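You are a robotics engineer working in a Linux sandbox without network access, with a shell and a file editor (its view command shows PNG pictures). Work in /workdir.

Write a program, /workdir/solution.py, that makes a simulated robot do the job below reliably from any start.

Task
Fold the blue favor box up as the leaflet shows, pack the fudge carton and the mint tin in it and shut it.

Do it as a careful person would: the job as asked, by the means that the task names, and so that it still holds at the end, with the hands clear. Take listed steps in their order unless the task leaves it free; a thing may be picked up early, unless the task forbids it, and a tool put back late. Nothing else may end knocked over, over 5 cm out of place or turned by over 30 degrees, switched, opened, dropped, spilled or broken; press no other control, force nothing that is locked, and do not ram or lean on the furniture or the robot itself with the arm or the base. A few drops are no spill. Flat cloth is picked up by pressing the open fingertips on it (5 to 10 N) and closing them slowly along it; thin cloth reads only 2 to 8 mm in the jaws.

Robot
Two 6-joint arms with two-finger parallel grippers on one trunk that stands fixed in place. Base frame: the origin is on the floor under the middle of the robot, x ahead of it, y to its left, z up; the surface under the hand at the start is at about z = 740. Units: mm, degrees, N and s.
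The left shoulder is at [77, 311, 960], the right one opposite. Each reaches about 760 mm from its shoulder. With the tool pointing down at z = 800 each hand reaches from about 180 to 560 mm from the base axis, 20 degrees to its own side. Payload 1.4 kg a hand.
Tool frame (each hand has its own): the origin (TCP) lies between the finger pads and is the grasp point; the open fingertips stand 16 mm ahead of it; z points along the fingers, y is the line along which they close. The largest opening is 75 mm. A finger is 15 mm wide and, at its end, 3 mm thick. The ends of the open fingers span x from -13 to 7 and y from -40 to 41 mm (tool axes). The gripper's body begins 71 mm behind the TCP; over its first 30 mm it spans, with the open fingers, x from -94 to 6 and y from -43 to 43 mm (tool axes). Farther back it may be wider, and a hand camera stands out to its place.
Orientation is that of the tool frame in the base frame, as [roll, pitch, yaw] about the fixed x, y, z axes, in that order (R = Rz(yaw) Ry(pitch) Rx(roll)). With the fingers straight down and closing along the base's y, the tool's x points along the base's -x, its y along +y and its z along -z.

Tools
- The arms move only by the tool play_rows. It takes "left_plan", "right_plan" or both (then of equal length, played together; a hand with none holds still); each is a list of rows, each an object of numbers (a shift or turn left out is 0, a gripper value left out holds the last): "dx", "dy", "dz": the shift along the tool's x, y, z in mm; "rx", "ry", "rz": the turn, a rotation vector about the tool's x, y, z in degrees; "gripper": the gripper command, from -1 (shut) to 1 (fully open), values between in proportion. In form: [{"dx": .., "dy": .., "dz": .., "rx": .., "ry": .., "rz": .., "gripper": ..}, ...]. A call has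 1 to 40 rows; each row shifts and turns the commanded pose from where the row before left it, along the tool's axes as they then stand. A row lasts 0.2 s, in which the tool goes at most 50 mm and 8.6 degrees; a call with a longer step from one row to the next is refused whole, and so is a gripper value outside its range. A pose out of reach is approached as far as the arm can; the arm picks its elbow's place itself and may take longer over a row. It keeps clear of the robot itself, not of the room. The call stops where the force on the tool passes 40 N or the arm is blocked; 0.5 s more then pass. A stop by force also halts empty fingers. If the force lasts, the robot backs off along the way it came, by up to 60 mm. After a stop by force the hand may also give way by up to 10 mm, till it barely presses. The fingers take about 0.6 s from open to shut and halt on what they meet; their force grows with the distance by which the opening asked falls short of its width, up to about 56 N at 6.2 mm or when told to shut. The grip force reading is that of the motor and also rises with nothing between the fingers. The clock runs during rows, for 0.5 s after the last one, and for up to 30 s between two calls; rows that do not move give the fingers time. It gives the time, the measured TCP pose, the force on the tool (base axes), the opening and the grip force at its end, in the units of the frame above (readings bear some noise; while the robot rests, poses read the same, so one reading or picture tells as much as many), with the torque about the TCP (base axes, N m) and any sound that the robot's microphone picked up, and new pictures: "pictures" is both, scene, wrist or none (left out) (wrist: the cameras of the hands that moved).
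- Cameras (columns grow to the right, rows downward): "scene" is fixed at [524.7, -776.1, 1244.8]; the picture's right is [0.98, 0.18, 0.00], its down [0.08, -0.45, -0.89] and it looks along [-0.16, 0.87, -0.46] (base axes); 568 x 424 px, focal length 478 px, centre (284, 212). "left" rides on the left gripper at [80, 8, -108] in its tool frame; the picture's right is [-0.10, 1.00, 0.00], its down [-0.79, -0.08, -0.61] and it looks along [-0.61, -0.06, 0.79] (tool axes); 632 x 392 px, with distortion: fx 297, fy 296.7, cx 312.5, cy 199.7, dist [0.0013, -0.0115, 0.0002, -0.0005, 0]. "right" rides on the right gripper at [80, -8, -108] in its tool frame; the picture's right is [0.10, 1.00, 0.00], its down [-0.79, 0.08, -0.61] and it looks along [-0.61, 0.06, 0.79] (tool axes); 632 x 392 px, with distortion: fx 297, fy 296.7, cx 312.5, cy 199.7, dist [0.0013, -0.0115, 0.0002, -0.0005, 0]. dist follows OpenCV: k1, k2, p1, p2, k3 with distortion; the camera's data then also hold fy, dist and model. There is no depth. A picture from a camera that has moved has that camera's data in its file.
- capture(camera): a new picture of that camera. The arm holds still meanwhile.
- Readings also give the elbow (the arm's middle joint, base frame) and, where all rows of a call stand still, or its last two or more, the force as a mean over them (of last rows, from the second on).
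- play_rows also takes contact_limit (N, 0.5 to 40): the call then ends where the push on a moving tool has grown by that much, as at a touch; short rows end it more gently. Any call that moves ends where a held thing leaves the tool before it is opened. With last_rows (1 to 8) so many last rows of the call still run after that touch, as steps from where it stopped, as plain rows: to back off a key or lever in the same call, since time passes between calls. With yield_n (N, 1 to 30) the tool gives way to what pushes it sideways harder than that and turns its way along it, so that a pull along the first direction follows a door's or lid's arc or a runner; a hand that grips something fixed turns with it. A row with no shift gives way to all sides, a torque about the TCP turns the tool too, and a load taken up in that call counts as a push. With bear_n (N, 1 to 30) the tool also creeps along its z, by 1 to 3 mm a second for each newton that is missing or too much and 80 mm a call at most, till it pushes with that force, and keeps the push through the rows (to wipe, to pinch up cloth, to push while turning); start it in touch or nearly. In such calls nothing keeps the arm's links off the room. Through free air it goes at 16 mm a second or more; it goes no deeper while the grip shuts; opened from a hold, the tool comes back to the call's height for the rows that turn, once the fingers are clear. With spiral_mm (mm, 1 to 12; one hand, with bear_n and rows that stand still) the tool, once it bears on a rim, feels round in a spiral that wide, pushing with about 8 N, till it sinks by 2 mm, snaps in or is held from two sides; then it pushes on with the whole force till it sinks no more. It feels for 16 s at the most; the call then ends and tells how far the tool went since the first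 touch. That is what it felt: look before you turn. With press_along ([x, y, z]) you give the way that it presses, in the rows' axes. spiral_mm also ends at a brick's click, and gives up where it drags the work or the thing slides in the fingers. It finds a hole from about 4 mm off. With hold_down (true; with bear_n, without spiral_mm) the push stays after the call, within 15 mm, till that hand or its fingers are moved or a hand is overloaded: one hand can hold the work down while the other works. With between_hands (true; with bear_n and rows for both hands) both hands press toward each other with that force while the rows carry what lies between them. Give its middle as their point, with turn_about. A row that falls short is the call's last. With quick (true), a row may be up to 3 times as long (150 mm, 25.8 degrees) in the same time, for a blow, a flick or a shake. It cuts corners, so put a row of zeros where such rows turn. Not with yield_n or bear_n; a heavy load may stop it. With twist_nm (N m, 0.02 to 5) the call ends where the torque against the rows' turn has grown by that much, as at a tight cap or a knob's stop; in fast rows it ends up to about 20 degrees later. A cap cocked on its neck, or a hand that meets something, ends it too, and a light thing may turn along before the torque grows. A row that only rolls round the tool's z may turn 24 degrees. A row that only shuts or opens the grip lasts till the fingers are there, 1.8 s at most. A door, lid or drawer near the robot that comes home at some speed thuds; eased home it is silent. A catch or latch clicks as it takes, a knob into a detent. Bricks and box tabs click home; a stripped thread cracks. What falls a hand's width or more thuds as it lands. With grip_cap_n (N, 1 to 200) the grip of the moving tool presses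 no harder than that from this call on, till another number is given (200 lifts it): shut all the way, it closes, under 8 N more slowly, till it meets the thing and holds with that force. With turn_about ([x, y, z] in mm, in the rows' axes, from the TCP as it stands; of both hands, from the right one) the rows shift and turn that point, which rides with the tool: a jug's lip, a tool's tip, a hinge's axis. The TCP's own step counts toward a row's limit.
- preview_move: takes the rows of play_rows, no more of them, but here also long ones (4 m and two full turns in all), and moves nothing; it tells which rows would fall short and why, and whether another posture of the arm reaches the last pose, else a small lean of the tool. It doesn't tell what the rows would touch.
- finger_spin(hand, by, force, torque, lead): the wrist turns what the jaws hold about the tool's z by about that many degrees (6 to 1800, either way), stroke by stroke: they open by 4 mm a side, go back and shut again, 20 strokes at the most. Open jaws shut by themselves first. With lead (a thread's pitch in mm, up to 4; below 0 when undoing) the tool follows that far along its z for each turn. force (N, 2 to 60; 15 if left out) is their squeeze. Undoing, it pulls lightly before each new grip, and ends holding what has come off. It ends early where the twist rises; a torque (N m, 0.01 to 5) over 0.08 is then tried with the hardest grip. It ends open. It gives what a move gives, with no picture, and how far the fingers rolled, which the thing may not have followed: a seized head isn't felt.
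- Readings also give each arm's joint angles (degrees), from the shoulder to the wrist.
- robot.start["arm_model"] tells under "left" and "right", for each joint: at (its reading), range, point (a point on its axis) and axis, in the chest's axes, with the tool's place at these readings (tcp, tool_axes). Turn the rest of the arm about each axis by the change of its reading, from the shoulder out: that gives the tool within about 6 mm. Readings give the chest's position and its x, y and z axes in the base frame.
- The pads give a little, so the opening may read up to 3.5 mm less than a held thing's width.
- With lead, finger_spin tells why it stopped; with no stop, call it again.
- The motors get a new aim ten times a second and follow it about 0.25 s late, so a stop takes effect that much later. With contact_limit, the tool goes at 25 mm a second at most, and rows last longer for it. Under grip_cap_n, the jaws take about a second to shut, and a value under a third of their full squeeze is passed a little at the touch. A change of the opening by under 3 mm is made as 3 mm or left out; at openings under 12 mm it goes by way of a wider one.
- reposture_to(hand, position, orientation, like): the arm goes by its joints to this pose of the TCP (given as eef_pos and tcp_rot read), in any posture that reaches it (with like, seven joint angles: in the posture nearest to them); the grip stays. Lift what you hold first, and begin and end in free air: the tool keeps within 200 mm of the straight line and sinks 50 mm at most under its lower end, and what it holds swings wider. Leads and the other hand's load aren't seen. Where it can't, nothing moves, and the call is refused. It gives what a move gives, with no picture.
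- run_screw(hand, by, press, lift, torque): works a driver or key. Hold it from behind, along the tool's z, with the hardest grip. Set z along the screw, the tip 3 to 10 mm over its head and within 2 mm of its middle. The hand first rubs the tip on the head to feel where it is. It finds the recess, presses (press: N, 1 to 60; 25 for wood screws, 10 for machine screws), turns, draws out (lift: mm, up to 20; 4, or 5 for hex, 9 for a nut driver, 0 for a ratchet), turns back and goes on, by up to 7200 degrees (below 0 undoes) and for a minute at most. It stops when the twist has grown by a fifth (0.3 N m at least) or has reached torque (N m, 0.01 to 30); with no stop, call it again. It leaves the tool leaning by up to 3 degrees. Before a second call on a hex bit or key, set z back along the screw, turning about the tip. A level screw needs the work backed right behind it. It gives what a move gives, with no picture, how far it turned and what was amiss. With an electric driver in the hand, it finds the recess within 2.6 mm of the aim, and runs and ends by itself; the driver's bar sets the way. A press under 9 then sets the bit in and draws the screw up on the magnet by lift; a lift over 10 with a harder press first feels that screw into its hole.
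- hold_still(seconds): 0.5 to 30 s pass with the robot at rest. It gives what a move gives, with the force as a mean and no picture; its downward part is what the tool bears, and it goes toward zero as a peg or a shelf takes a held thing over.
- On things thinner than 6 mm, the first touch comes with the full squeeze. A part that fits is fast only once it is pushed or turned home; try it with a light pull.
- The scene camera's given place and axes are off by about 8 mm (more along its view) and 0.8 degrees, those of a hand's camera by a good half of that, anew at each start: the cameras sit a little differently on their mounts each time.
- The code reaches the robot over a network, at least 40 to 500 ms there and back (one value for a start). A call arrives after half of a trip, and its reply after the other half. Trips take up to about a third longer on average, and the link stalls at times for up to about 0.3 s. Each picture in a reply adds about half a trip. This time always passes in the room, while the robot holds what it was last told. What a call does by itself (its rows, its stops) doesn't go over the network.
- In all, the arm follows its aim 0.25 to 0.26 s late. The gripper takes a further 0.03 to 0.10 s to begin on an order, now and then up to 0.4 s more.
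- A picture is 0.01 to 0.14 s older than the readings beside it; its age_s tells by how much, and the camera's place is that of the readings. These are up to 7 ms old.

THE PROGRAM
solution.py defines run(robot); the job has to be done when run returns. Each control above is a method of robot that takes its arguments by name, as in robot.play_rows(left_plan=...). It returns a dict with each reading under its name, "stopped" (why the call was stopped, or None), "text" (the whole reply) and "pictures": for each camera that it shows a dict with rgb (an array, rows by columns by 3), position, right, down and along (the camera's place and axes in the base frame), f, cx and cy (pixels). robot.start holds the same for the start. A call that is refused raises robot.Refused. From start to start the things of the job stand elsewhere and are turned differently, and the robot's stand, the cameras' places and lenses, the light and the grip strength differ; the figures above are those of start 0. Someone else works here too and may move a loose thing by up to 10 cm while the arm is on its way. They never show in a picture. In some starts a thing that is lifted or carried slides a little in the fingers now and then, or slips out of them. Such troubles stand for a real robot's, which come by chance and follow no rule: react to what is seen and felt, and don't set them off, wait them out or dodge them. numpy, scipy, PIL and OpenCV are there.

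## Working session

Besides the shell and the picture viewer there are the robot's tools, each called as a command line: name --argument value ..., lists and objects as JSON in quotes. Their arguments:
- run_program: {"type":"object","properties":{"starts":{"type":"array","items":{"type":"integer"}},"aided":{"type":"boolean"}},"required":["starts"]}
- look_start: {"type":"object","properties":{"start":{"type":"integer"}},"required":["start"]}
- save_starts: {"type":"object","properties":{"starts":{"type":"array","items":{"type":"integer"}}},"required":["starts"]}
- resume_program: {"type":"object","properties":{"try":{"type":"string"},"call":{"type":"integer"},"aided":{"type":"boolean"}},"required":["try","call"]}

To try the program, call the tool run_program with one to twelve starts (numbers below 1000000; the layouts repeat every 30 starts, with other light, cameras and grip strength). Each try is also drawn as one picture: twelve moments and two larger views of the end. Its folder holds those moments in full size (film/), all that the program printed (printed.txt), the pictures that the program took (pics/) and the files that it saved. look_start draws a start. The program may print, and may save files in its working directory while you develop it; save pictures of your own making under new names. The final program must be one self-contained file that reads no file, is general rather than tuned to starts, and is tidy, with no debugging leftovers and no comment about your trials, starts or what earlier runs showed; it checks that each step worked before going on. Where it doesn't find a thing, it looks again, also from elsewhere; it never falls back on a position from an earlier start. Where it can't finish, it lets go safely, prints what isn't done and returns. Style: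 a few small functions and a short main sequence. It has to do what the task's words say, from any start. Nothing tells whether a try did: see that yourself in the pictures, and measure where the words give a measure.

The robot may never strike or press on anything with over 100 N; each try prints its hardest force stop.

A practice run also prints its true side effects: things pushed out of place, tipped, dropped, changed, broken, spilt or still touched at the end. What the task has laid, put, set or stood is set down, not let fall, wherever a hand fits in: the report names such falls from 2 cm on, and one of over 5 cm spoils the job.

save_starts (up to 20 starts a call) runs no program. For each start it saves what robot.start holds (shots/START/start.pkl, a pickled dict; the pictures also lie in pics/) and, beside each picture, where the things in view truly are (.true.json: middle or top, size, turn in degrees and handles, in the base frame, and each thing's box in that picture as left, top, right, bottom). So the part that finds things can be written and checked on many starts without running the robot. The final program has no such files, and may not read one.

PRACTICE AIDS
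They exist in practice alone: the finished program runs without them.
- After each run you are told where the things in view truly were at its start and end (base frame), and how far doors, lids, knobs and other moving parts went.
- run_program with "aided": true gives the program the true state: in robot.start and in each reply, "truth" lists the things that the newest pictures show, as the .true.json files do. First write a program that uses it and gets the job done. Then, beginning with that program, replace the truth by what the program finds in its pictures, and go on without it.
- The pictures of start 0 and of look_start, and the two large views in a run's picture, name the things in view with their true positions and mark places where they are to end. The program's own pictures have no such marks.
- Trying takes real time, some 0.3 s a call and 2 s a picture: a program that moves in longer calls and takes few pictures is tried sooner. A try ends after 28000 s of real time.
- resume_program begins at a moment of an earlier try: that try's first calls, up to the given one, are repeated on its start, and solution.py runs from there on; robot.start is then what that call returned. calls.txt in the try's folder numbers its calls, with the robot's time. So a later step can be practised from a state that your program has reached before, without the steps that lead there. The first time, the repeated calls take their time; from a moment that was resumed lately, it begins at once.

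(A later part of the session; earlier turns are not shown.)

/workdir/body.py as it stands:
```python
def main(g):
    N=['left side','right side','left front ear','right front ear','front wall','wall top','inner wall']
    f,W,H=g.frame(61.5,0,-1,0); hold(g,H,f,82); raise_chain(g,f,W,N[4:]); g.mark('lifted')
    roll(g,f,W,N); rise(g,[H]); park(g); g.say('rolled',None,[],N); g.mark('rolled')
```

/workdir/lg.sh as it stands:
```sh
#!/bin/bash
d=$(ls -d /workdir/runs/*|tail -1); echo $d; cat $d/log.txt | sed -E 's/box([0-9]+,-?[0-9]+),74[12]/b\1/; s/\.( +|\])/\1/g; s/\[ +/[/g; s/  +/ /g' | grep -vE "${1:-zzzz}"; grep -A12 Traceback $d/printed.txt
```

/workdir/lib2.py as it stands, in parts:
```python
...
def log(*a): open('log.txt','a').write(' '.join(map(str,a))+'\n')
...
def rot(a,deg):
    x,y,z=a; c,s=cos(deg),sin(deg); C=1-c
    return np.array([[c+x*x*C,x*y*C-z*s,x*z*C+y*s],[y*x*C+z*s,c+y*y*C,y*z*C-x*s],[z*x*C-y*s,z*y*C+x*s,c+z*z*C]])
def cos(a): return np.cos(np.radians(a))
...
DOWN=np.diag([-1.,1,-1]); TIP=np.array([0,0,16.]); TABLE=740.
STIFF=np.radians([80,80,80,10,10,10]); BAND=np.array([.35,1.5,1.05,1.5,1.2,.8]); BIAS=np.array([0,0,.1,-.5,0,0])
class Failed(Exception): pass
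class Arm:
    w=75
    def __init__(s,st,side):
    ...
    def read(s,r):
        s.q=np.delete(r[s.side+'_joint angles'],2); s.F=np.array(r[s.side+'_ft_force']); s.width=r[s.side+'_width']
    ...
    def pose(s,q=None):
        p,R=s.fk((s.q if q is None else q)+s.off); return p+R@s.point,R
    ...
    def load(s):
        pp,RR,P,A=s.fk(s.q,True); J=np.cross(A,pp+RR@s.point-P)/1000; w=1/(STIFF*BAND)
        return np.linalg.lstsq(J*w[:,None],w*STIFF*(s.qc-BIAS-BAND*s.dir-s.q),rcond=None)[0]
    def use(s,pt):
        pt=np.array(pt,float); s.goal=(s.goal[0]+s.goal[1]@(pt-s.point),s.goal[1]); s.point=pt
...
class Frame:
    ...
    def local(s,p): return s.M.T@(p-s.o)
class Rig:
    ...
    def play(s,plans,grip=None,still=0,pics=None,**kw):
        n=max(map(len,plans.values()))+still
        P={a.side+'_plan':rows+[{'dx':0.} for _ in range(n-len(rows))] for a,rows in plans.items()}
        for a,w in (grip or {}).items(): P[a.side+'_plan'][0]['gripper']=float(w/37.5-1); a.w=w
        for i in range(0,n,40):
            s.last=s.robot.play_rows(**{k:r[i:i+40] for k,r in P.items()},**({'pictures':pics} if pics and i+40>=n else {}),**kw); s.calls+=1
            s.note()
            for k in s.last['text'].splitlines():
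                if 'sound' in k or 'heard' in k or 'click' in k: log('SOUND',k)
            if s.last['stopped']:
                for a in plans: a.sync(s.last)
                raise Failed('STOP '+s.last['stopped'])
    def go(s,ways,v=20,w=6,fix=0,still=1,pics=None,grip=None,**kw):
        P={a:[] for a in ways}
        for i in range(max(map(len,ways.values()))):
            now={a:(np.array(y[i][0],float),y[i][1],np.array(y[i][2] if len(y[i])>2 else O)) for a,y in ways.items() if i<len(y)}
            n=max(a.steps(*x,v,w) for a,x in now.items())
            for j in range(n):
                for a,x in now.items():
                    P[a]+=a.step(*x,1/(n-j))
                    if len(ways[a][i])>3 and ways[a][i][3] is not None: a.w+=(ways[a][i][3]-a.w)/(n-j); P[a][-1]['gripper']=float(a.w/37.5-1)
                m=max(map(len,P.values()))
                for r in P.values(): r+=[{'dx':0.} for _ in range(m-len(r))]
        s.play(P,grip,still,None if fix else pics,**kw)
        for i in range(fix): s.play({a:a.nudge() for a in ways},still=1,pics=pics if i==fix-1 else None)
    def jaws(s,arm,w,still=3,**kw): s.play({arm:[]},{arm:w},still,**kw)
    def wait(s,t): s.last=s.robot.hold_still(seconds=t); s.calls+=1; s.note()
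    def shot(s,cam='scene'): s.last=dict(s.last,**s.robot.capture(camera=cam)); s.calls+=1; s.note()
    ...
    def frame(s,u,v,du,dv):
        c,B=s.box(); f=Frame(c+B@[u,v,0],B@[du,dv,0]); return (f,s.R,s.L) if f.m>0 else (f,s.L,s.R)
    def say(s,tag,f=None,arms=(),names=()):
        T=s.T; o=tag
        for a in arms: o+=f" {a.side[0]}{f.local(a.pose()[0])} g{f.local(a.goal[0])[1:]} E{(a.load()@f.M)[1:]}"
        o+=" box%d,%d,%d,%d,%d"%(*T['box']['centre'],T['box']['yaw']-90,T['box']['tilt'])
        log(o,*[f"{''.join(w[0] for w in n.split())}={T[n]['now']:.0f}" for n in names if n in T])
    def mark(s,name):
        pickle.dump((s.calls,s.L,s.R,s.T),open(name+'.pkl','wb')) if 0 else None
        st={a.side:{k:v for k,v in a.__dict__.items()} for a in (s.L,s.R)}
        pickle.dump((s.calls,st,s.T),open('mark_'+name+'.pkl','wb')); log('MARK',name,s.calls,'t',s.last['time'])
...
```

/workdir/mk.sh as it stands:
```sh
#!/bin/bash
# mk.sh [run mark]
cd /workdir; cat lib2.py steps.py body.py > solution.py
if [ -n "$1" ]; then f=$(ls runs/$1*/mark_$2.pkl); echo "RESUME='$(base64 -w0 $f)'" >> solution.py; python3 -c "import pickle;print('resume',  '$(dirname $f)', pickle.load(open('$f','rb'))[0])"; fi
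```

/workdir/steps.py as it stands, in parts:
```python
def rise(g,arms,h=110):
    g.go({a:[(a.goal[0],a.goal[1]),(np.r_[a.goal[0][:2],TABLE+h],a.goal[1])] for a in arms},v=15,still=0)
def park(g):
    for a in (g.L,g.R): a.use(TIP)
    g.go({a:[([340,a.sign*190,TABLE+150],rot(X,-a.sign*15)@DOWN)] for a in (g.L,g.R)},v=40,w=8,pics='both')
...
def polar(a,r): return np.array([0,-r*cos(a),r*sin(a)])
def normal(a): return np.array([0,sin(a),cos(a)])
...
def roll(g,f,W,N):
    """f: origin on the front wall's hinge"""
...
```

```bash
cd /workdir && cat steps.py && cat body.py
```

```text
def rise(g,arms,h=110):
    g.go({a:[(a.goal[0],a.goal[1]),(np.r_[a.goal[0][:2],TABLE+h],a.goal[1])] for a in arms},v=15,still=0)
def park(g):
    for a in (g.L,g.R): a.use(TIP)
    g.go({a:[([340,a.sign*190,TABLE+150],rot(X,-a.sign*15)@DOWN)] for a in (g.L,g.R)},v=40,w=8,pics='both')
def hold(g,H,f,y,x=0,tilt=35):
    H.use(TIP); R=rot(X,-tilt)
    g.go({H:[f([x,y,100],R),f([x,y,25],R)]},v=40,w=8,grip={H:0},still=0)
    g.go({H:[f([x,y,4],R),f([x,y,4],R,-14*Z)]},v=8)
def polar(a,r): return np.array([0,-r*cos(a),r*sin(a)])
def normal(a): return np.array([0,sin(a),cos(a)])
def lean(t): return rot(Z,5)@rot(X,t)@rot(Y,3)
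def meet(g,f,W,r,push):
    g.go({W:[f([0,-r-17,20],lean(6)),f([0,-r-17,0],lean(6),-2*Z)]},v=10)
    g.go({W:[f([0,-r,0],lean(6),[0,2,-2]),f([0,-r,0],lean(6),[0,push,-2])]},v=5)
def nip(g,f,W,r,N,top=36,curl=0):
    W.use(f.S@[-6,-22,16])
    g.go({W:[f([0,-r-17,100],lean(6))]},v=40,w=8,grip={W:44},still=0)
    meet(g,f,W,r,10); g.say('in',f,[W],N)
    g.go({W:[f(polar(a,r-curl*a*a),lean(6-a*(.7 if curl else .45)),polar(a,-10)+(2+a/10)*50/r*normal(a)) for a in np.linspace(top/4,top,4)]},v=10,still=8); g.say('nip',f,[W],N)
    g.go({W:[f(polar(top,r+4),lean(-5)),f([0,-r-17,25],lean(6))]},v=10,still=0); g.say('off',f,[W],N)
def sweep(g,f,W,r,top,N,extra=0):
    meet(g,f,W,r,6); g.say('in',f,[W],N); d=11
    def at(a,more=0):
        return f(polar(a,r)-d*Z if a<90 else polar(a,r-d),lean(np.interp(a,[60,150],[4,28])),polar(a,-np.interp(a,[30,75],[6,0]))+normal(a)*((30+1.7*a)/(r if a<90 else r-d)+more))
    for a in np.linspace(25,top,7): g.go({W:[at(a-8),at(a)]},v=8,still=0); g.say(f'push {a:.0f}',f,[W],N)
    for more in np.arange(1.5,12,1.5):
        p=f.local(W.pose()[0])
        if heading([-p[1],p[2]])%360>top-1: break
        g.go({W:[at(top,more)]}); g.say('more',f,[W],N)
    g.wait(8); g.shot(); g.say('held',f,[W],N)
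    g.go({W:[f(polar(a,r-d+3),lean(20)) for a in np.linspace(top,55,5)]+[f([0,-r,90],lean(20))]},v=10); g.say('back',f,[W],N)
def crease(g,f,W,H,r,y,top,N):
    hold(g,H,f,y); nip(g,f,W,r,N); sweep(g,f,W,r,top,N); rise(g,[H])
def raise_chain(g,f,W,N):
    r=106.5; nip(g,f,W,r,N,24,1/260); meet(g,f,W,r,6); g.say('in',f,[W],N)
    for a in (12,24,36,48,60,72,84,96): g.go({W:[f(polar(a,r-1.5)-np.interp(a,[0,60],[5,10])*Z,lean(6),polar(a,-np.interp(a,[12,40],[5,0]))+normal(a)*1.5)]},v=10,still=0); g.say(f'chain {a}',f,[W],N)
    g.go({W:[f(polar(60,r),lean(10)),f([0,-125,100],lean(20))]},v=12,still=0); g.say('off',f,[W],N)
def carry(g,c1,yaw1):
    for _ in range(4):
        c,B=g.box(); yaw=heading(B[:,0]); turn=wrap(yaw1-yaw); shift=np.r_[c1,TABLE]-c; best=None
        if abs(turn)<6 and np.linalg.norm(shift)<15: return
        for A in (g.L,g.R):
            A.use(TIP)
            for v in (-92,92):
                for flip in (0,180):
                    way=[]; ms=[]
                    for k in np.linspace(0,1,9):
                        p,R=c+shift*k+rot(Z,yaw+turn*k)@[0,v,30],rot(Z,yaw+turn*k+flip)@DOWN
                        m=A.margin(p+50*Z,R)
                        if m<6: break
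                        way.append((p,R)); ms.append(m)
                    if way and (best is None or (len(way),min(ms))>best[0]): best=(len(way),min(ms)),A,way
        m,A,way=best; log('carry',A.side,m)
        g.go({a:[([300,a.sign*330,TABLE+150],DOWN)] for a in (g.L,g.R) if a is not A},v=40,w=8,still=0)
        p,R=way[0]; g.go({A:[(p+50*Z,R)]},v=40,w=8,grip={A:50},still=0); g.go({A:[(p,R)]},v=10,fix=1); g.jaws(A,0); log('width',A.width)
        g.go({A:way},v=10,w=4,fix=1); g.jaws(A,50); rise(g,[A],80); park(g)
def ear(g,f,W,sx,sy,top,N):
    W.use(TIP); h=np.array([sx*87.5,sy*58,30])
    d=lambda e:np.array([-sx*sin(e),sy*cos(e),0])
    def at(e,dz=0,out=0): return f(h+36*d(e)+[sx*out,0,dz],rot(Z,wrap(heading(d(75)),180)+sx*sy*(max(e,25)-75)))
    g.go({W:[at(0,70,8)]},v=40,w=8,grip={W:50},still=0); g.go({W:[at(0,0,8)]},v=10,fix=1); g.jaws(W,0); g.say(f'gripped {W.width}',f,[W],N)
    for e in np.linspace(0,top,4)[1:]:
        g.go({W:[at(x) for x in np.linspace(e-top/3+10,e,4)]},v=8); g.say(f'ear {e:.0f}',f,[W],N)
    g.wait(8); g.shot(); g.say('held',f,[W],N)
    g.go({W:[at(x) for x in np.linspace(top,top*.6,5)]},v=8); g.jaws(W,30); g.go({W:[at(top*.6,70)]},v=15); g.say('free',f,[W],N)
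def roll(g,f,W,N):
    """f: origin on the front wall's hinge"""
    W.use(TIP)
    def at(y,z,t,w,F=(0,0)): return f(np.array([0,y,z])-rot(X,t)@Y*w/2,rot(X,t),np.r_[0,F],w)
    g.go({W:[at(-80,120,25,52),at(-75,74,25,52)]},v=15,w=8,still=0); g.say('low',f,[W],N)
    for x in ((-45,78,25,52,[1,0]),(-20,88,25,52,[1.5,0]),(8,91,25,52,[2,0]),(24,82,25,52,[3,-2]),(34,70,25,52,[2,-3]),(38,56,20,50,[1,-4]),(35,42,12,43,[1,-4]),(29,30,4,35,[2,-3]),(19,22,0,24,[3,-2])):
        g.go({W:[at(*x)]},v=6); g.say(f'roll {x[:4]} w{W.width}',f,[W],N)
    g.shot()
    g.go({W:[at(3.5,20,0,0,[3,-2])]},v=3,still=4); g.say(f'pinch w{W.width}',f,[W],N)
    g.wait(5); g.shot()
    g.go({W:[at(3.5,20,0,0)]}); g.jaws(W,50); g.say('open',f,[W],N); rise(g,[W],120)
def main(g):
    N=['left side','right side','left front ear','right front ear','front wall','wall top','inner wall']
    f,W,H=g.frame(61.5,0,-1,0); hold(g,H,f,82); raise_chain(g,f,W,N[4:]); g.mark('lifted')
    roll(g,f,W,N); rise(g,[H]); park(g); g.say('rolled',None,[],N); g.mark('rolled')
```

View /workdir/start0/pics/000_scene.png

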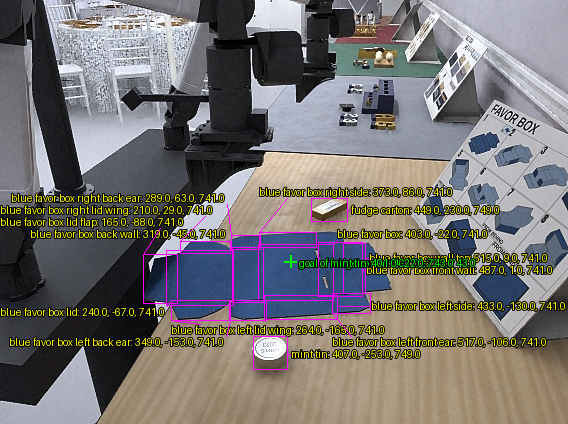

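```bash
cd /workdir && ./lg.sh && ls runs/039_start0 runs/039_start0/pics runs/039_start0/film; ls v | head -80
```

```text
/workdir/runs/039_start0
in l[-4 -103 -1] g[-107 0] E[9 -2] b346,83,-269,0 fw=0 wt=-0 iw=0
nip l[-3 -89 39] g[-95 42] E[9 -1] b346,80,-270,0 fw=9 wt=15 iw=14
off l[-1 -123 22] g[-124 25] E[-0 2] b347,80,-270,0 fw=0 wt=-0 iw=0
in l[-5 -106 -1] g[-107 0] E[6 -2] b347,80,-270,0 fw=0 wt=-0 iw=0
chain 12 l[-5 -101 15] g[-103 16] E[5 0] b347,80,-270,0 fw=5 wt=4 iw=3
chain 24 l[-5 -96 35] g[-96 36] E[3 -0] b347,80,-270,0 fw=11 wt=9 iw=8
chain 36 l[-5 -88 53] g[-85 54] E[2 -0] b347,80,-270,0 fw=20 wt=11 iw=9
chain 48 l[-5 -77 69] g[-70 69] E[3 -0] b347,80,-270,0 fw=30 wt=11 iw=10
chain 60 l[-5 -60 84] g[-53 81] E[3 -1] b347,80,-270,0 fw=42 wt=11 iw=10
chain 72 l[-5 -38 93] g[-32 90] E[3 -2] b347,80,-270,0 fw=56 wt=11 iw=10
chain 84 l[-3 -14 93] g[-11 94] E[2 -0] b347,80,-270,0 fw=73 wt=8 iw=7
chain 96 l[-3 11 93] g[11 94] E[1 0] b347,80,-270,0 fw=89 wt=7 iw=6
off l[3 -125 98] g[-125 100] E[0 0] b347,80,-270,0 fw=42 wt=1 iw=1
MARK lifted 110 t 240.2
low l[-5 -100 58] g[-99 63] E[0 1] b347,80,-270,0 ls=86 rs=86 lfe=90 rfe=89 fw=40 wt=1 iw=1
roll (-45, 78, 25, 52) w51.9 l[-1 -65 65] g[-69 67] E[-1 1] b347,80,-270,0 ls=86 rs=86 lfe=90 rfe=89 fw=40 wt=1 iw=1
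roll (-20, 88, 25, 52) w51.9 l[4 -37 78] g[-44 77] E[-1 1] b347,80,-270,0 ls=86 rs=86 lfe=90 rfe=89 fw=48 wt=1 iw=1
roll (8, 91, 25, 52) w52.1 l[2 -10 80] g[-16 80] E[-1 2] b347,80,-270,0 ls=86 rs=86 lfe=90 rfe=89 fw=62 wt=2 iw=1
roll (24, 82, 25, 52) w52.1 l[-1 3 65] g[0 71] E[1 1] b347,80,-270,0 ls=86 rs=86 lfe=90 rfe=89 fw=66 wt=2 iw=1
roll (34, 70, 25, 52) w52.1 l[-3 7 51] g[10 59] E[1 0] b347,80,-270,0 ls=86 rs=86 lfe=90 rfe=89 fw=65 wt=1 iw=1
roll (38, 56, 20, 50) w49.1 l[-2 9 38] g[15 47] E[1 -1] b347,80,-270,0 ls=86 rs=86 lfe=90 rfe=89 fw=65 wt=2 iw=1
roll (35, 42, 12, 43) w43.3 l[-1 9 32] g[14 38] E[2 -3] b347,80,-270,0 ls=86 rs=86 lfe=90 rfe=89 fw=70 wt=2 iw=2
roll (29, 30, 4, 35) w35.6 l[-1 11 31] g[12 29] E[2 -5] b347,80,-270,0 ls=86 rs=86 lfe=90 rfe=89 fw=77 wt=3 iw=2
roll (19, 22, 0, 24) w24.5 l[-1 11 30] g[7 22] E[3 -6] b347,80,-270,0 ls=86 rs=86 lfe=90 rfe=89 fw=84 wt=2 iw=0
pinch w2.2 l[0 4 30] g[3 20] E[4 -8] b347,80,-270,0 ls=85 rs=86 lfe=95 rfe=96 fw=91 wt=-1 iw=-2
open l[0 3 32] g[3 20] E[1 -8] b347,80,-270,0 ls=85 rs=86 lfe=90 rfe=89 fw=74 wt=2 iw=1
rolled b347,80,-270,0 ls=85 rs=86 lfe=90 rfe=89 fw=51 wt=1 iw=1
MARK rolled 129 t 275.2
a.png
blank.png
left.png
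m.png
m0.png
m1.png
m2.png
right.png
```

```bash
cd /workdir && python3 - <<'E'
s=open('steps.py').read()
i=s.index('def roll(')
s=s[:i]+'''def roll(g,f,W,N):
    """f: origin on the front wall's hinge"""
    W.use(TIP); top=np.array([0,0,52.75])
    def at(p,t,w,F=O): return f(p-rot(X,t)@Y*w/2,rot(X,t),F,w)
    def tell(tag):
        p,R=W.pose(); q=f.local(p+R@f.S@Y*W.width/2); g.say(f'{tag} w{W.width:.0f} I{q[1:]}',f,[W],N)
    edge=lambda a:polar(a,106.5)-13*Z
    g.go({W:[at(np.array([0,-118,110]),25,56),at(edge(32)-15*Y,25,56)]},v=15,w=8,still=0); tell('low')
    for a in (45,65,85): g.go({W:[at(edge(x),25,56,normal(x)*x/60) for x in (a-10,a)]},v=8); tell(f'up {a}')
    for b in (20,40,60,80,90): g.go({W:[at(top+polar(90+x,41)-1.5*normal(90+x),25-x/4.5,56,4*normal(90+x)) for x in (b-10,b)]},v=6); tell(f'over {b}')
    g.shot()
    for c in (15,30,45,60,75):
        p=top+6.85*Y+polar(180+c,34)-1.5*normal(180+c)
        g.go({W:[at(p,max(0,5-c/6),p[1]+1.5+max(0,10-c/3),np.array([0,.8,-5*cos(c)]))]},v=4,still=2); tell(f'down {c}')
    g.shot()
    g.go({W:[at(np.array([0,3.5,19]),0,0,.8*Y)]},v=3,still=4); tell('pinch')
    g.wait(5); g.shot(); tell('held')
    g.jaws(W,50); tell('open'); rise(g,[W],120)
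'''
open('steps.py','w').write(s)
open('body.py','w').write('''def main(g):
    N=['left side','right side','left front ear','right front ear','front wall','wall top','inner wall']
    f,W,H=g.frame(61.5,0,-1,0)
    roll(g,f,W,N); rise(g,[H]); park(g); g.say('rolled',None,[],N); g.mark('rolled')
''')
E
./mk.sh 039 lifted
```

```text
resume runs/039_start0 110
```

resume_program --try "runs/039_start0" --call 110 --aided true

```text
start 0: the program ran to its end; ended at 263 s after 14 calls; force stops 0; side effects: fv box is still touched; fv box front is still touched; fv box inner is still touched; fv box left back ear is still touched; picture: runs/040_start0/film.png
truly, at the start (base frame, mm): blue favor box middle [403.0, -22.0, 741.0], turned 106.0 degrees; fudge carton middle [449.0, 230.0, 749.0], turned -125.0 degrees; blue favor box inside top [401.0, -22.0, 743.0], turned 106.0 degrees; mint tin middle [407.0, -253.0, 749.0], turned -165.0 degrees; blue favor box left lid wing middle [264.0, -165.0, 741.0], turned to 0.0 degrees (shut 90.0, open 0.0); blue favor box left back ear middle [349.0, -153.0, 741.0], turned to 0.0 degrees (shut 90.0, open 0.0); blue favor box lid middle [240.0, -67.0, 741.0], turned to -0.0 degrees (shut 90.0, open 0.0); blue favor box back wall middle [319.0, -45.0, 741.0], turned to -0.0 degrees (shut 90.0, open 0.0); blue favor box left side middle [433.0, -130.0, 741.0], turned to -0.0 degrees (shut 90.0, open 0.0); blue favor box lid flap middle [165.0, -88.0, 741.0], turned to -0.0 degrees (shut 90.0, open 0.0); blue favor box right lid wing middle [210.0, 29.0, 741.0], turned to 0.0 degrees (shut 90.0, open 0.0); blue favor box left front ear middle [517.0, -106.0, 741.0], turned to -0.0 degrees (shut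 90.0, open 0.0); blue favor box right back ear middle [289.0, 63.0, 741.0], turned to 0.0 degrees (shut 90.0, open 0.0); blue favor box front wall middle [487.0, 1.0, 741.0], turned to -0.0 degrees (shut 90.0, open 0.0); blue favor box right side middle [373.0, 86.0, 741.0], turned to -0.0 degrees (shut 90.0, open 0.0); blue favor box wall top middle [515.0, 9.0, 741.0], turned to -0.0 degrees (shut 90.0, open 0.0)
truly, at the end (base frame, mm): blue favor box middle [347.0, 80.0, 741.0], turned -180.0 degrees; fudge carton middle [424.0, 273.0, 749.0], turned 177.0 degrees; blue favor box inside top [347.0, 79.0, 743.0], turned -180.0 degrees; mint tin middle [407.0, -253.0, 749.0], turned -165.0 degrees; blue favor box inner wall middle [346.0, 123.0, 770.0], turned to 54.7 degrees (shut 90.0, open 0.0); blue favor box wall top middle [346.0, 139.0, 792.0], turned to 96.7 degrees (shut 90.0, open 0.0); blue favor box front wall middle [346.0, 142.0, 767.0], turned to 89.3 degrees (shut 90.0, open 0.0); blue favor box left front ear middle [404.0, 138.0, 767.0], turned to 90.4 degrees (shut 90.0, open 0.0); blue favor box back wall middle [347.0, -7.0, 742.0], turned to 0.1 degrees (shut 90.0, open 0.0); blue favor box right front ear middle [289.0, 138.0, 767.0], turned to 89.6 degrees (shut 90.0, open 0.0); blue favor box right side middle [260.0, 80.0, 767.0], turned to 90.0 degrees (shut 90.0, open 0.0); blue favor box left side middle [433.0, 80.0, 767.0], turned to 90.0 degrees (shut 90.0, open 0.0); blue favor box right back ear middle [255.0, -6.0, 767.0], turned to -10.6 degrees (shut 90.0, open 0.0); blue favor box left back ear middle [448.0, -2.0, 767.0], turned to -30.7 degrees (shut 90.0, open 0.0); blue favor box lid middle [347.0, -89.0, 742.0], turned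 to -0.1 degrees (shut 90.0, open 0.0); blue favor box right lid wing middle [246.0, -92.0, 742.0], turned to 0.2 degrees (shut 90.0, open 0.0)
truly, parts that move: blue favor box left lid wing turns from 90 (shut) to 0 (open) degrees: 0 at the start, 0 to 0.3 on the way, 0.3 at the end; blue favor box left back ear turns from 90 (shut) to 0 (open) degrees: 0 at the start, -30.7 to 0 on the way, -30.7 at the end; blue favor box lid turns from 90 (shut) to 0 (open) degrees: -0 at the start, -0.1 to 0.2 on the way, -0.1 at the end; blue favor box back wall turns from 90 (shut) to 0 (open) degrees: -0 at the start, -0 to 0.1 on the way, 0.1 at the end; blue favor box left side turns from 90 (shut) to 0 (open) degrees: -0 at the start, -0 to 90 on the way, 90 at the end; blue favor box lid flap turns from 90 (shut) to 0 (open) degrees: -0 at the start, -0 to -0 on the way, -0 at the end; blue favor box right lid wing turns from 90 (shut) to 0 (open) degrees: 0 at the start, 0 to 0.2 on the way, 0.2 at the end; blue favor box left front ear turns from 90 (shut) to 0 (open) degrees: -0 at the start, -0 to 96.3 on the way, 90.4 at the end
```

```bash
cd /workdir && ./lg.sh
```

```text
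/workdir/runs/040_start0
low w56 I[-105 40] l[-4 -130 28] g[-131 32] E[-0 1] b347,80,-270,0 ls=86 rs=86 lfe=90 rfe=89 fw=42 wt=1 iw=1
up 45 w56 I[-73 63] l[2 -98 51] g[-101 50] E[0 -0] b347,80,-270,0 ls=86 rs=86 lfe=90 rfe=89 fw=47 wt=1 iw=1
up 65 w56 I[-40 85] l[2 -65 72] g[-70 72] E[-1 2] b347,80,-270,0 ls=86 rs=86 lfe=90 rfe=89 fw=66 wt=2 iw=2
up 85 w56 I[-7 92] l[4 -33 80] g[-35 81] E[1 1] b347,80,-270,0 ls=86 rs=86 lfe=90 rfe=89 fw=86 wt=3 iw=2
over 20 w56 I[13 90] l[3 -13 80] g[-14 82] E[4 -2] b347,80,-270,0 ls=86 rs=86 lfe=90 rfe=90 fw=90 wt=14 iw=11
over 40 w56 I[25 83] l[2 -2 76] g[-2 77] E[3 -4] b347,80,-270,0 ls=86 rs=86 lfe=91 rfe=91 fw=91 wt=31 iw=13
over 60 w56 I[35 72] l[2 7 67] g[7 69] E[2 -4] b346,80,-270,0 ls=86 rs=86 lfe=93 rfe=92 fw=91 wt=52 iw=13
over 80 w56 I[39 58] l[2 11 54] g[12 58] E[1 -5] b346,80,-270,0 ls=87 rs=87 lfe=96 rfe=95 fw=91 wt=72 iw=13
over 90 w56 I[39 53] l[2 11 50] g[13 52] E[1 -6] b346,80,-270,0 ls=88 rs=88 lfe=96 rfe=95 fw=91 wt=78 iw=15
down 15 w47 I[39 46] l[2 16 44] g[17 44] E[2 -8] b346,80,-270,0 ls=88 rs=88 lfe=96 rfe=95 fw=91 wt=81 iw=23
down 30 w39 I[39 37] l[2 19 37] g[18 37] E[1 -6] b346,80,-270,0 ls=89 rs=89 lfe=94 rfe=94 fw=91 wt=89 iw=29
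down 45 w33 I[32 28] l[2 15 28] g[15 30] E[1 -3] b347,80,-270,0 ls=90 rs=90 lfe=93 rfe=93 fw=90 wt=94 iw=41
FAILED STOP stopped in row 3 (left hand): the held thing left the tool; the commanded pose is now the measured one
```

```bash
cd /workdir && python3 - <<'E'
s=open('lib2.py').read()
s=s.replace("""                raise Failed('STOP '+s.last['stopped'])
""","""                raise (Lost if 'left the tool' in s.last['stopped'] else Failed)('STOP '+s.last['stopped'])
""")
s=s.replace("class Failed(Exception): pass\n","class Failed(Exception): pass\nclass Lost(Failed): pass\n")
s=s.replace("""        s.play(P,grip,still,None if fix else pics,**kw)
""","""        try: s.play(P,grip,still,None if fix else pics,**kw)
        except Lost: log('lost'); return s.go({a:y[-1:] for a,y in ways.items()},v,w,fix,still,pics,grip,**kw)
""")
open('lib2.py','w').write(s)
E
./mk.sh 039 lifted
```

```text
resume runs/039_start0 110
```

resume_program --try "runs/039_start0" --call 110 --aided true

```text
start 0: the program ran to its end; ended at 284 s after 24 calls; force stops 0; side effects: none; picture: runs/041_start0/film.png
truly, at the start (base frame, mm): blue favor box middle [403.0, -22.0, 741.0], turned 106.0 degrees; fudge carton middle [449.0, 230.0, 749.0], turned -125.0 degrees; blue favor box inside top [401.0, -22.0, 743.0], turned 106.0 degrees; mint tin middle [407.0, -253.0, 749.0], turned -165.0 degrees; blue favor box left lid wing middle [264.0, -165.0, 741.0], turned to 0.0 degrees (shut 90.0, open 0.0); blue favor box left back ear middle [349.0, -153.0, 741.0], turned to 0.0 degrees (shut 90.0, open 0.0); blue favor box lid middle [240.0, -67.0, 741.0], turned to -0.0 degrees (shut 90.0, open 0.0); blue favor box back wall middle [319.0, -45.0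, 741.0], turned to -0.0 degrees (shut 90.0, open 0.0); blue favor box left side middle [433.0, -130.0, 741.0], turned to -0.0 degrees (shut 90.0, open 0.0); blue favor box lid flap middle [165.0, -88.0, 741.0], turned to -0.0 degrees (shut 90.0, open 0.0); blue favor box right lid wing middle [210.0, 29.0, 741.0], turned to 0.0 degrees (shut 90.0, open 0.0); blue favor box left front ear middle [517.0, -106.0, 741.0], turned to -0.0 degrees (shut 90.0, open 0.0); blue favor box right back ear middle [289.0, 63.0, 741.0], turned to 0.0 degrees (shut 90.0, open 0.0); blue favor box front wall middle [487.0, 1.0, 741.0], turned to -0.0 degrees (shut 90.0, open 0.0); blue favor box right side middle [373.0, 86.0, 741.0], turned to -0.0 degrees (shut 90.0, open 0.0); blue favor box wall top middle [515.0, 9.0, 741.0], turned to -0.0 degrees (shut 90.0, open 0.0)
truly, at the end (base frame, mm): blue favor box middle [349.0, 82.0, 741.0], turned -179.0 degrees; fudge carton middle [424.0, 273.0, 749.0], turned 177.0 degrees; blue favor box inside top [349.0, 80.0, 743.0], turned -179.0 degrees; mint tin middle [407.0, -253.0, 749.0], turned -165.0 degrees; blue favor box wall top middle [347.0, 140.0, 793.0], turned to 75.0 degrees (shut 90.0, open 0.0); blue favor box front wall middle [347.0, 143.0, 767.0], turned to 89.7 degrees (shut 90.0, open 0.0); blue favor box inner wall middle [347.0, 136.0, 769.0], turned to 103.9 degrees (shut 90.0, open 0.0); blue favor box left front ear middle [405.0, 141.0, 768.0], turned to 89.7 degrees (shut 90.0, open 0.0); blue favor box lid flap middle [355.0, -165.0, 742.0], turned to 0.0 degrees (shut 90.0, open 0.0); blue favor box right side middle [261.0, 80.0, 767.0], turned to 88.5 degrees (shut 90.0, open 0.0); blue favor box left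 side middle [436.0, 84.0, 767.0], turned to 88.5 degrees (shut 90.0, open 0.0); blue favor box lid middle [353.0, -88.0, 741.0], turned to 0.0 degrees (shut 90.0, open 0.0); blue favor box left lid wing middle [453.0, -88.0, 742.0], turned to 0.2 degrees (shut 90.0, open 0.0); blue favor box right lid wing middle [252.0, -93.0, 742.0], turned to 0.2 degrees (shut 90.0, open 0.0); blue favor box back wall middle [351.0, -6.0, 741.0], turned to -0.0 degrees (shut 90.0, open 0.0); blue favor box left back ear middle [445.0, -2.0, 767.0], turned to -15.4 degrees (shut 90.0, open 0.0)
truly, parts that move: blue favor box left lid wing turns from 90 (shut) to 0 (open) degrees: 0 at the start, 0 to 0.2 on the way, 0.2 at the end; blue favor box left back ear turns from 90 (shut) to 0 (open) degrees: 0 at the start, -31 to 0 on the way, -15.4 at the end; blue favor box lid turns from 90 (shut) to 0 (open) degrees: -0 at the start, -0.1 to -0 on the way, 0 at the end; blue favor box back wall turns from 90 (shut) to 0 (open) degrees: -0 at the start, -0.1 to 0.1 on the way, -0 at the end; blue favor box left side turns from 90 (shut) to 0 (open) degrees: -0 at the start, -0 to 90.2 on the way, 88.5 at the end; blue favor box lid flap turns from 90 (shut) to 0 (open) degrees: -0 at the start, -0 to -0 on the way, 0 at the end; blue favor box right lid wing turns from 90 (shut) to 0 (open) degrees: 0 at the start, 0 to 0.2 on the way, 0.2 at the end; blue favor box left front ear turns from 90 (shut) to 0 (open) degrees: -0 at the start, -0 to 96.3 on the way, 89.7 at the end
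```

```bash
cd /workdir && ./lg.sh '^(low|up|over)'
```

```text
/workdir/runs/041_start0
down 15 w47 I[39 45] l[2 15 44] g[17 44] E[2 -8] b346,80,-270,0 ls=88 rs=88 lfe=96 rfe=95 fw=91 wt=81 iw=24
down 30 w39 I[39 37] l[2 19 37] g[18 37] E[1 -7] b346,80,-270,0 ls=89 rs=89 lfe=94 rfe=94 fw=91 wt=88 iw=29
down 45 w33 I[31 28] l[3 15 28] g[15 30] E[1 -3] b347,80,-270,0 ls=90 rs=90 lfe=93 rfe=93 fw=90 wt=94 iw=41
lost
down 60 w25 I[24 23] l[2 11 22] g[12 24] E[1 -1] b347,80,-270,0 ls=90 rs=90 lfe=92 rfe=92 fw=90 wt=97 iw=54
down 75 w20 I[19 22] l[1 9 22] g[8 20] E[1 -3] b347,80,-270,0 ls=89 rs=89 lfe=91 rfe=90 fw=90 wt=91 iw=70
pinch w8 I[10 22] l[1 5 22] g[4 19] E[1 -5] b347,80,-270,0 ls=88 rs=88 lfe=90 rfe=90 fw=90 wt=72 iw=108
held w8 I[10 22] l[1 5 22] g[4 19] E[1 -5] b347,80,-270,0 ls=88 rs=88 lfe=90 rfe=90 fw=90 wt=72 iw=108
open w50 I[31 16] l[2 6 15] g[4 19] E[1 -0] b347,80,-269,0 ls=88 rs=88 lfe=90 rfe=90 fw=90 wt=73 iw=106
rolled b349,82,-269,0 ls=88 rs=88 lfe=90 rfe=90 fw=90 wt=75 iw=104
MARK rolled 134 t 283.4
```

```bash
cd /workdir && python3 - <<'E'
import pickle
st,L=pickle.load(open('runs/041_start0/log.pkl','rb'))
for i in (-9,-8,-7,-6,-5,-4,-3):
    r=L[i]['r']; print(i,[k for k in r.keys() if not k.startswith(('left','right'))]); print('   ',[l[:200] for l in r['text'].splitlines() if not l.startswith(('left','right','chest'))])
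E
ls runs/041_start0/pics; tail -25 runs/041_start0/calls.txt | cut -c1-200
```

```text
-9 ['stopped', 'text', 'time', 'chest position', 'chest axes', 'truth', 'pictures']
    ['time: 266.5']
-8 ['stopped', 'text', 'time', 'chest position', 'chest axes', 'truth', 'pictures', 'taken']
    ['taken']
-7 ['stopped', 'text', 'time', 'chest position', 'chest axes', 'truth', 'pictures']
    ['time: 268.5']
-6 ['stopped', 'text', 'time', 'chest position', 'chest axes', 'truth', 'pictures']
    ['time: 274.1']
-5 ['stopped', 'text', 'time', 'chest position', 'chest axes', 'truth', 'pictures', 'taken']
    ['taken']
-4 ['stopped', 'text', 'time', 'chest position', 'chest axes', 'truth', 'pictures']
    ['time: 275.6']
-3 ['stopped', 'text', 'time', 'chest position', 'chest axes', 'truth', 'pictures']
    ['time: 277.8']
155_scene.json
155_scene.png
162_scene.json
162_scene.png
165_scene.json
165_scene.png
169_left.json
169_left.png
169_right.json
169_right.png
169_scene.json
169_scene.png
110 240.2 s play_rows
111 242.4 s play_rows
112 244.4 s play_rows
113 246.4 s play_rows
114 248.4 s play_rows
115 250.4 s play_rows
116 252.1 s play_rows
117 253.6 s play_rows
118 255.2 s play_rows
119 256.6 s play_rows
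120 256.7 s capture
121 258.4 s play_rows
122 259.8 s play_rows
123 261.7 s play_rows
124 263.1 s play_rows
125 264.5 s play_rows
126 266.5 s play_rows
127 266.6 s capture
128 268.5 s play_rows
129 274.1 s hold_still
130 274.1 s capture
131 275.6 s play_rows
132 277.8 s play_rows
133 281.0 s play_rows
134 283.4 s play_rows
```

View /workdir/runs/041_start0/film.png

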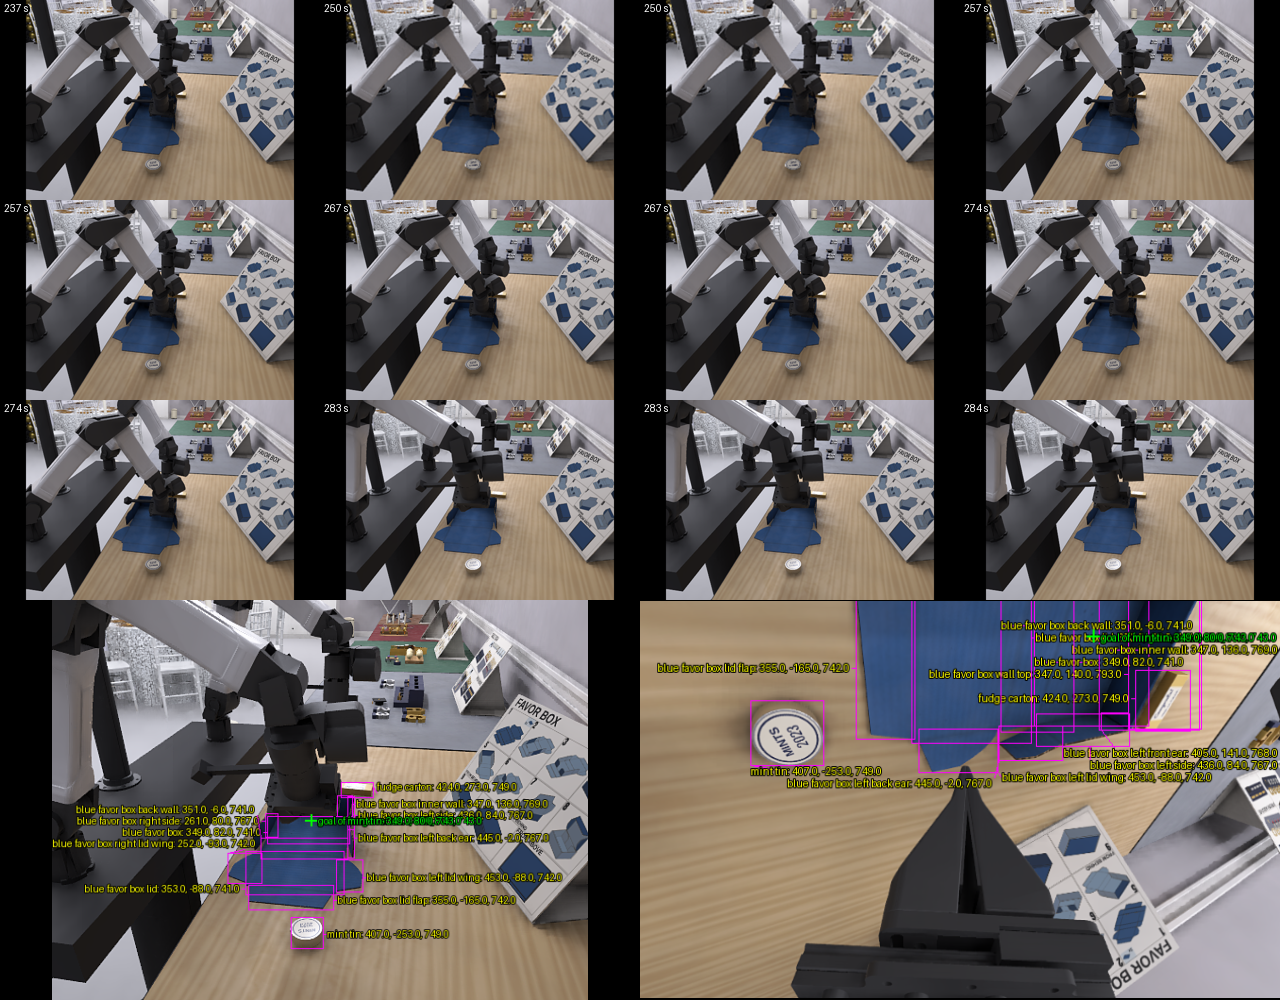

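```bash
cd /workdir && python3 - <<'E'
import pickle
st,L=pickle.load(open('runs/041_start0/log.pkl','rb'))
print(L[-7]['r']['text']); print(list(L[-7]['r'].keys()))
for l in L:
    T={t['name']:t for t in l['r'].get('truth',[])}
    print(l['r'].get('time'),[round(T[n]['now'],1) for n in ('blue favor box front wall','blue favor box wall top','blue favor box inner wall') if n in T], len(l['r']['text'].splitlines()))
print(T['blue favor box inner wall'],T['blue favor box wall top'])
print([t for t in st['truth']][:30].__len__(), [t['name'] for t in st['truth']])
E
cat runs/041_start0/printed.txt | tail; ls runs/041_start0
```

```text
time: 268.5
left_eef_pos: [347.1, 133.3, 778.3]
left_tcp_rot: [-177.7, 0.3, 179.1]
left_ft_force: [3.0, 0.1, 9.9]
left_mean force: [1.77, 1.05, 10.39]
left_wrist_torque: [0.22, 0.02, 0.03]
left_width: 8.5
left_gripper_force: 55.9
left_joint angles: [26.0, 34.5, 0.0, 108.2, 36.0, 88.0, 25.1]
left_elbow: [212.8, 226.0, 1177.0]
right_eef_pos: [337.1, 57.9, 762.2]
right_tcp_rot: [143.2, -2.7, 178.4]
right_ft_force: [-0.6, -0.9, 3.0]
right_mean force: [-1.24, -0.84, 2.1]
right_wrist_torque: [-0.06, -0.12, -0.05]
right_width: 0.0
right_gripper_force: 43.3
right_joint angles: [38.4, 46.0, 0.0, 104.2, 5.8, 61.2, 47.2]
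right_elbow: [224.0, -170.1, 1143.0]
left joints allow a turn about the tool's z of: [40.0, -90.0]
chest position: [-0.2, -0.0, 959.9]
chest axes: [[1.0, 0.0, 0.0002], [0.0, 1.0, 0.0], [-0.0002, 0.0, 1.0]]
['stopped', 'text', 'time', 'left_eef_pos', 'left_tcp_rot', 'left_ft_force', 'left_mean force', 'left_wrist_torque', 'left_width', 'left_gripper_force', 'left_joint angles', 'left_elbow', 'right_eef_pos', 'right_tcp_rot', 'right_ft_force', 'right_mean force', 'right_wrist_torque', 'right_width', 'right_gripper_force', 'right_joint angles', 'right_elbow', "left joints allow a turn about the tool's z of", 'chest position', 'chest axes', 'truth', 'pictures']
240.2 [42.0, 1.2, 1.3] 20
242.4 [42.0, 1.2, 1.3] 20
244.4 [46.9, 1.2, 1.3] 20
246.4 [66.3, 2.3, 2.0] 20
248.4 [85.8, 3.2, 2.4] 20
250.4 [90.5, 13.8, 11.2] 20
252.1 [90.6, 30.5, 12.7] 20
253.6 [90.6, 52.4, 12.7] 20
255.2 [90.7, 71.4, 13.3] 20
256.6 [90.7, 78.4, 14.7] 20
256.6 [90.7, 78.5, 14.7] 1
258.4 [90.7, 81.0, 24.1] 22
259.8 [90.6, 88.2, 29.2] 22
261.7 [90.3, 94.3, 40.8] 22
263.1 [90.5, 96.1, 52.1] 21
264.5 [90.5, 97.0, 54.5] 22
266.5 [89.9, 90.7, 69.7] 22
266.5 [89.9, 90.7, 69.7] 1
268.5 [89.9, 72.1, 108.1] 22
274.1 [89.9, 72.1, 108.1] 21
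274.1 [89.9, 72.1, 108.1] 1
275.6 [89.7, 73.2, 105.7] 22
277.8 [89.7, 74.6, 104.4] 20
281.0 [89.7, 75.0, 103.9] 20
283.4 [89.7, 75.0, 103.9] 21
{'name': 'blue favor box inner wall', 'centre': [347.0, 136.0, 769.0], 'handles': [[347.0, 136.0, 752.0]], 'moves': 'turns', 'axis': [1.0, 0.02, 0.0], 'pivot': [347.0, 137.0, 794.0], 'now': 103.9, 'shut_open': [90.0, 0.0]} {'name': 'blue favor box wall top', 'centre': [347.0, 140.0, 793.0], 'moves': 'turns', 'axis': [1.0, 0.02, 0.0], 'pivot': [347.0, 144.0, 793.0], 'now': 75.0, 'shut_open': [90.0, 0.0]}
16 ['blue favor box', 'fudge carton', 'blue favor box inside', 'mint tin', 'blue favor box back wall', 'blue favor box inner wall', 'blue favor box right side', 'blue favor box left side', 'blue favor box right back ear', 'blue favor box wall top', 'blue favor box right front ear', 'blue favor box left front ear', 'blue favor box left back ear', 'blue favor box front wall', 'blue favor box lid', 'blue favor box right lid wing']
calls.txt
film
film.png
log.pkl
log.txt
mark_rolled.pkl
pics
printed.txt
solution.py
```

```bash
cd /workdir && cat > body.py <<'E'
def main(g):
    N=['left side','right side','left front ear','right front ear','front wall','wall top','inner wall']
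    f,W,H=g.frame(61.5,0,-1,0); W.use(TIP)
    g.go({H:[([300,H.sign*300,TABLE+150],DOWN)]},v=40,w=8,still=0)
    g.go({W:[f([0,3.5,80])]},v=30,grip={W:40}); g.go({W:[f([0,3.5,22])]},v=10,fix=1); g.say('down',f,[W],N)
    for cap in (5,8,12,20):
        g.jaws(W,0,still=8,grip_cap_n=cap); g.say(f'cap {cap} w{W.width} {g.last[W.side+"_gripper_force"]}',f,[W],N)
        g.go({W:[f([0,3.5,14],F=-1.3*cap*Z)]},v=4,still=3); g.say(f'press w{W.width}',f,[W],N)
        g.go({W:[f([0,3.5,14])]},v=4)
    g.jaws(W,40,grip_cap_n=200); g.say('open',f,[W],N); rise(g,[W],120); park(g); g.say('done',None,[],N); g.mark('rolled')
E
./mk.sh 041 rolled
```

```text
resume runs/041_start0 134
```

resume_program --try "runs/041_start0" --call 134 --aided true

```text
start 0: the program ran to its end; ended at 323 s after 19 calls; force stops 0; side effects: none; picture: runs/042_start0/film.png
truly, at the start (base frame, mm): blue favor box middle [403.0, -22.0, 741.0], turned 106.0 degrees; fudge carton middle [449.0, 230.0, 749.0], turned -125.0 degrees; blue favor box inside top [401.0, -22.0, 743.0], turned 106.0 degrees; mint tin middle [407.0, -253.0, 749.0], turned -165.0 degrees; blue favor box left lid wing middle [264.0, -165.0, 741.0], turned to 0.0 degrees (shut 90.0, open 0.0); blue favor box left back ear middle [349.0, -153.0, 741.0], turned to 0.0 degrees (shut 90.0, open 0.0); blue favor box lid middle [240.0, -67.0, 741.0], turned to -0.0 degrees (shut 90.0, open 0.0); blue favor box back wall middle [319.0, -45.0, 741.0], turned to -0.0 degrees (shut 90.0, open 0.0); blue favor box left side middle [433.0, -130.0, 741.0], turned to -0.0 degrees (shut 90.0, open 0.0); blue favor box lid flap middle [165.0, -88.0, 741.0], turned to -0.0 degrees (shut 90.0, open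 0.0); blue favor box right lid wing middle [210.0, 29.0, 741.0], turned to 0.0 degrees (shut 90.0, open 0.0); blue favor box left front ear middle [517.0, -106.0, 741.0], turned to -0.0 degrees (shut 90.0, open 0.0); blue favor box right back ear middle [289.0, 63.0, 741.0], turned to 0.0 degrees (shut 90.0, open 0.0); blue favor box front wall middle [487.0, 1.0, 741.0], turned to -0.0 degrees (shut 90.0, open 0.0); blue favor box right side middle [373.0, 86.0, 741.0], turned to -0.0 degrees (shut 90.0, open 0.0); blue favor box wall top middle [515.0, 9.0, 741.0], turned to -0.0 degrees (shut 90.0, open 0.0)
truly, at the end (base frame, mm): blue favor box middle [349.0, 81.0, 742.0], turned -179.0 degrees; fudge carton middle [424.0, 273.0, 749.0], turned 177.0 degrees; blue favor box inside top [349.0, 79.0, 743.0], turned -179.0 degrees; mint tin middle [407.0, -253.0, 749.0], turned -165.0 degrees; blue favor box wall top middle [347.0, 139.0, 793.0], turned to 79.8 degrees (shut 90.0, open 0.0); blue favor box front wall middle [347.0, 142.0, 767.0], turned to 89.5 degrees (shut 90.0, open 0.0); blue favor box inner wall middle [348.0, 135.0, 769.0], turned to 99.3 degrees (shut 90.0, open 0.0); blue favor box left front ear middle [405.0, 140.0, 768.0], turned to 89.6 degrees (shut 90.0, open 0.0); blue favor box lid flap middle [354.0, -166.0, 741.0], turned to 0.0 degrees (shut 90.0, open 0.0); blue favor box right side middle [262.0, 79.0, 767.0], turned to 88.8 degrees (shut 90.0, open 0.0); blue favor box lid middle [352.0, -89.0, 742.0], turned to 0.0 degrees (shut 90.0, open 0.0); blue favor box left side middle [436.0, 83.0, 767.0], turned to 88.8 degrees (shut 90.0, open 0.0); blue favor box left lid wing middle [453.0, -89.0, 742.0], turned to 0.2 degrees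 (shut 90.0, open 0.0); blue favor box right lid wing middle [252.0, -94.0, 742.0], turned to 0.2 degrees (shut 90.0, open 0.0); blue favor box left back ear middle [445.0, -3.0, 767.0], turned to -15.3 degrees (shut 90.0, open 0.0); blue favor box back wall middle [351.0, -7.0, 742.0], turned to -0.1 degrees (shut 90.0, open 0.0)
truly, parts that move: blue favor box left lid wing turns from 90 (shut) to 0 (open) degrees: 0 at the start, 0 to 0.2 on the way, 0.2 at the end; blue favor box left back ear turns from 90 (shut) to 0 (open) degrees: 0 at the start, -31 to 0 on the way, -15.3 at the end; blue favor box lid turns from 90 (shut) to 0 (open) degrees: -0 at the start, -0.1 to -0 on the way, 0 at the end; blue favor box back wall turns from 90 (shut) to 0 (open) degrees: -0 at the start, -0.2 to 0.1 on the way, -0.1 at the end; blue favor box left side turns from 90 (shut) to 0 (open) degrees: -0 at the start, -0 to 90.2 on the way, 88.8 at the end; blue favor box lid flap turns from 90 (shut) to 0 (open) degrees: -0 at the start, -0 to -0 on the way, 0 at the end; blue favor box right lid wing turns from 90 (shut) to 0 (open) degrees: 0 at the start, 0 to 0.2 on the way, 0.2 at the end; blue favor box left front ear turns from 90 (shut) to 0 (open) degrees: -0 at the start, -0 to 96.3 on the way, 89.6 at the end
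```

```bash
cd /workdir && ./lg.sh
```

```text
/workdir/runs/042_start0
down l[-1 2 20] g[3 22] E[-0 2] b349,82,-269,0 ls=88 rs=88 lfe=90 rfe=90 fw=90 wt=75 iw=104
cap 5 w9.0 22.6 l[3 3 22] g[3 22] E[-0 0] b349,80,-269,0 ls=89 rs=89 lfe=90 rfe=90 fw=90 wt=76 iw=104
press w9.0 l[3 4 19] g[3 14] E[0 -9] b349,80,-269,0 ls=89 rs=89 lfe=90 rfe=90 fw=90 wt=76 iw=104
cap 8 w9.0 22.5 l[3 4 19] g[3 14] E[0 -3] b349,81,-269,0 ls=89 rs=89 lfe=90 rfe=90 fw=90 wt=76 iw=104
press w9.0 l[2 4 18] g[3 14] E[0 -12] b349,81,-269,0 ls=89 rs=89 lfe=90 rfe=90 fw=90 wt=77 iw=104
cap 12 w9.0 22.4 l[2 3 19] g[3 14] E[0 -3] b349,81,-269,0 ls=89 rs=89 lfe=90 rfe=90 fw=90 wt=77 iw=103
press w9.0 l[2 4 17] g[3 14] E[0 -17] b349,81,-269,0 ls=89 rs=89 lfe=90 rfe=90 fw=90 wt=79 iw=102
cap 20 w9.0 22.5 l[3 4 19] g[3 14] E[0 -3] b349,81,-269,0 ls=89 rs=89 lfe=90 rfe=90 fw=90 wt=80 iw=101
SOUND heard: click, click
press w9.1 l[-2 2 12] g[3 14] E[-0 -24] b349,81,-269,0 ls=89 rs=89 lfe=90 rfe=90 fw=90 wt=80 iw=100
open l[2 5 19] g[3 14] E[0 -2] b349,81,-269,0 ls=89 rs=89 lfe=90 rfe=90 fw=90 wt=80 iw=99
done b349,81,-269,0 ls=89 rs=89 lfe=90 rfe=90 fw=90 wt=80 iw=99
MARK rolled 153 t 323.2
```

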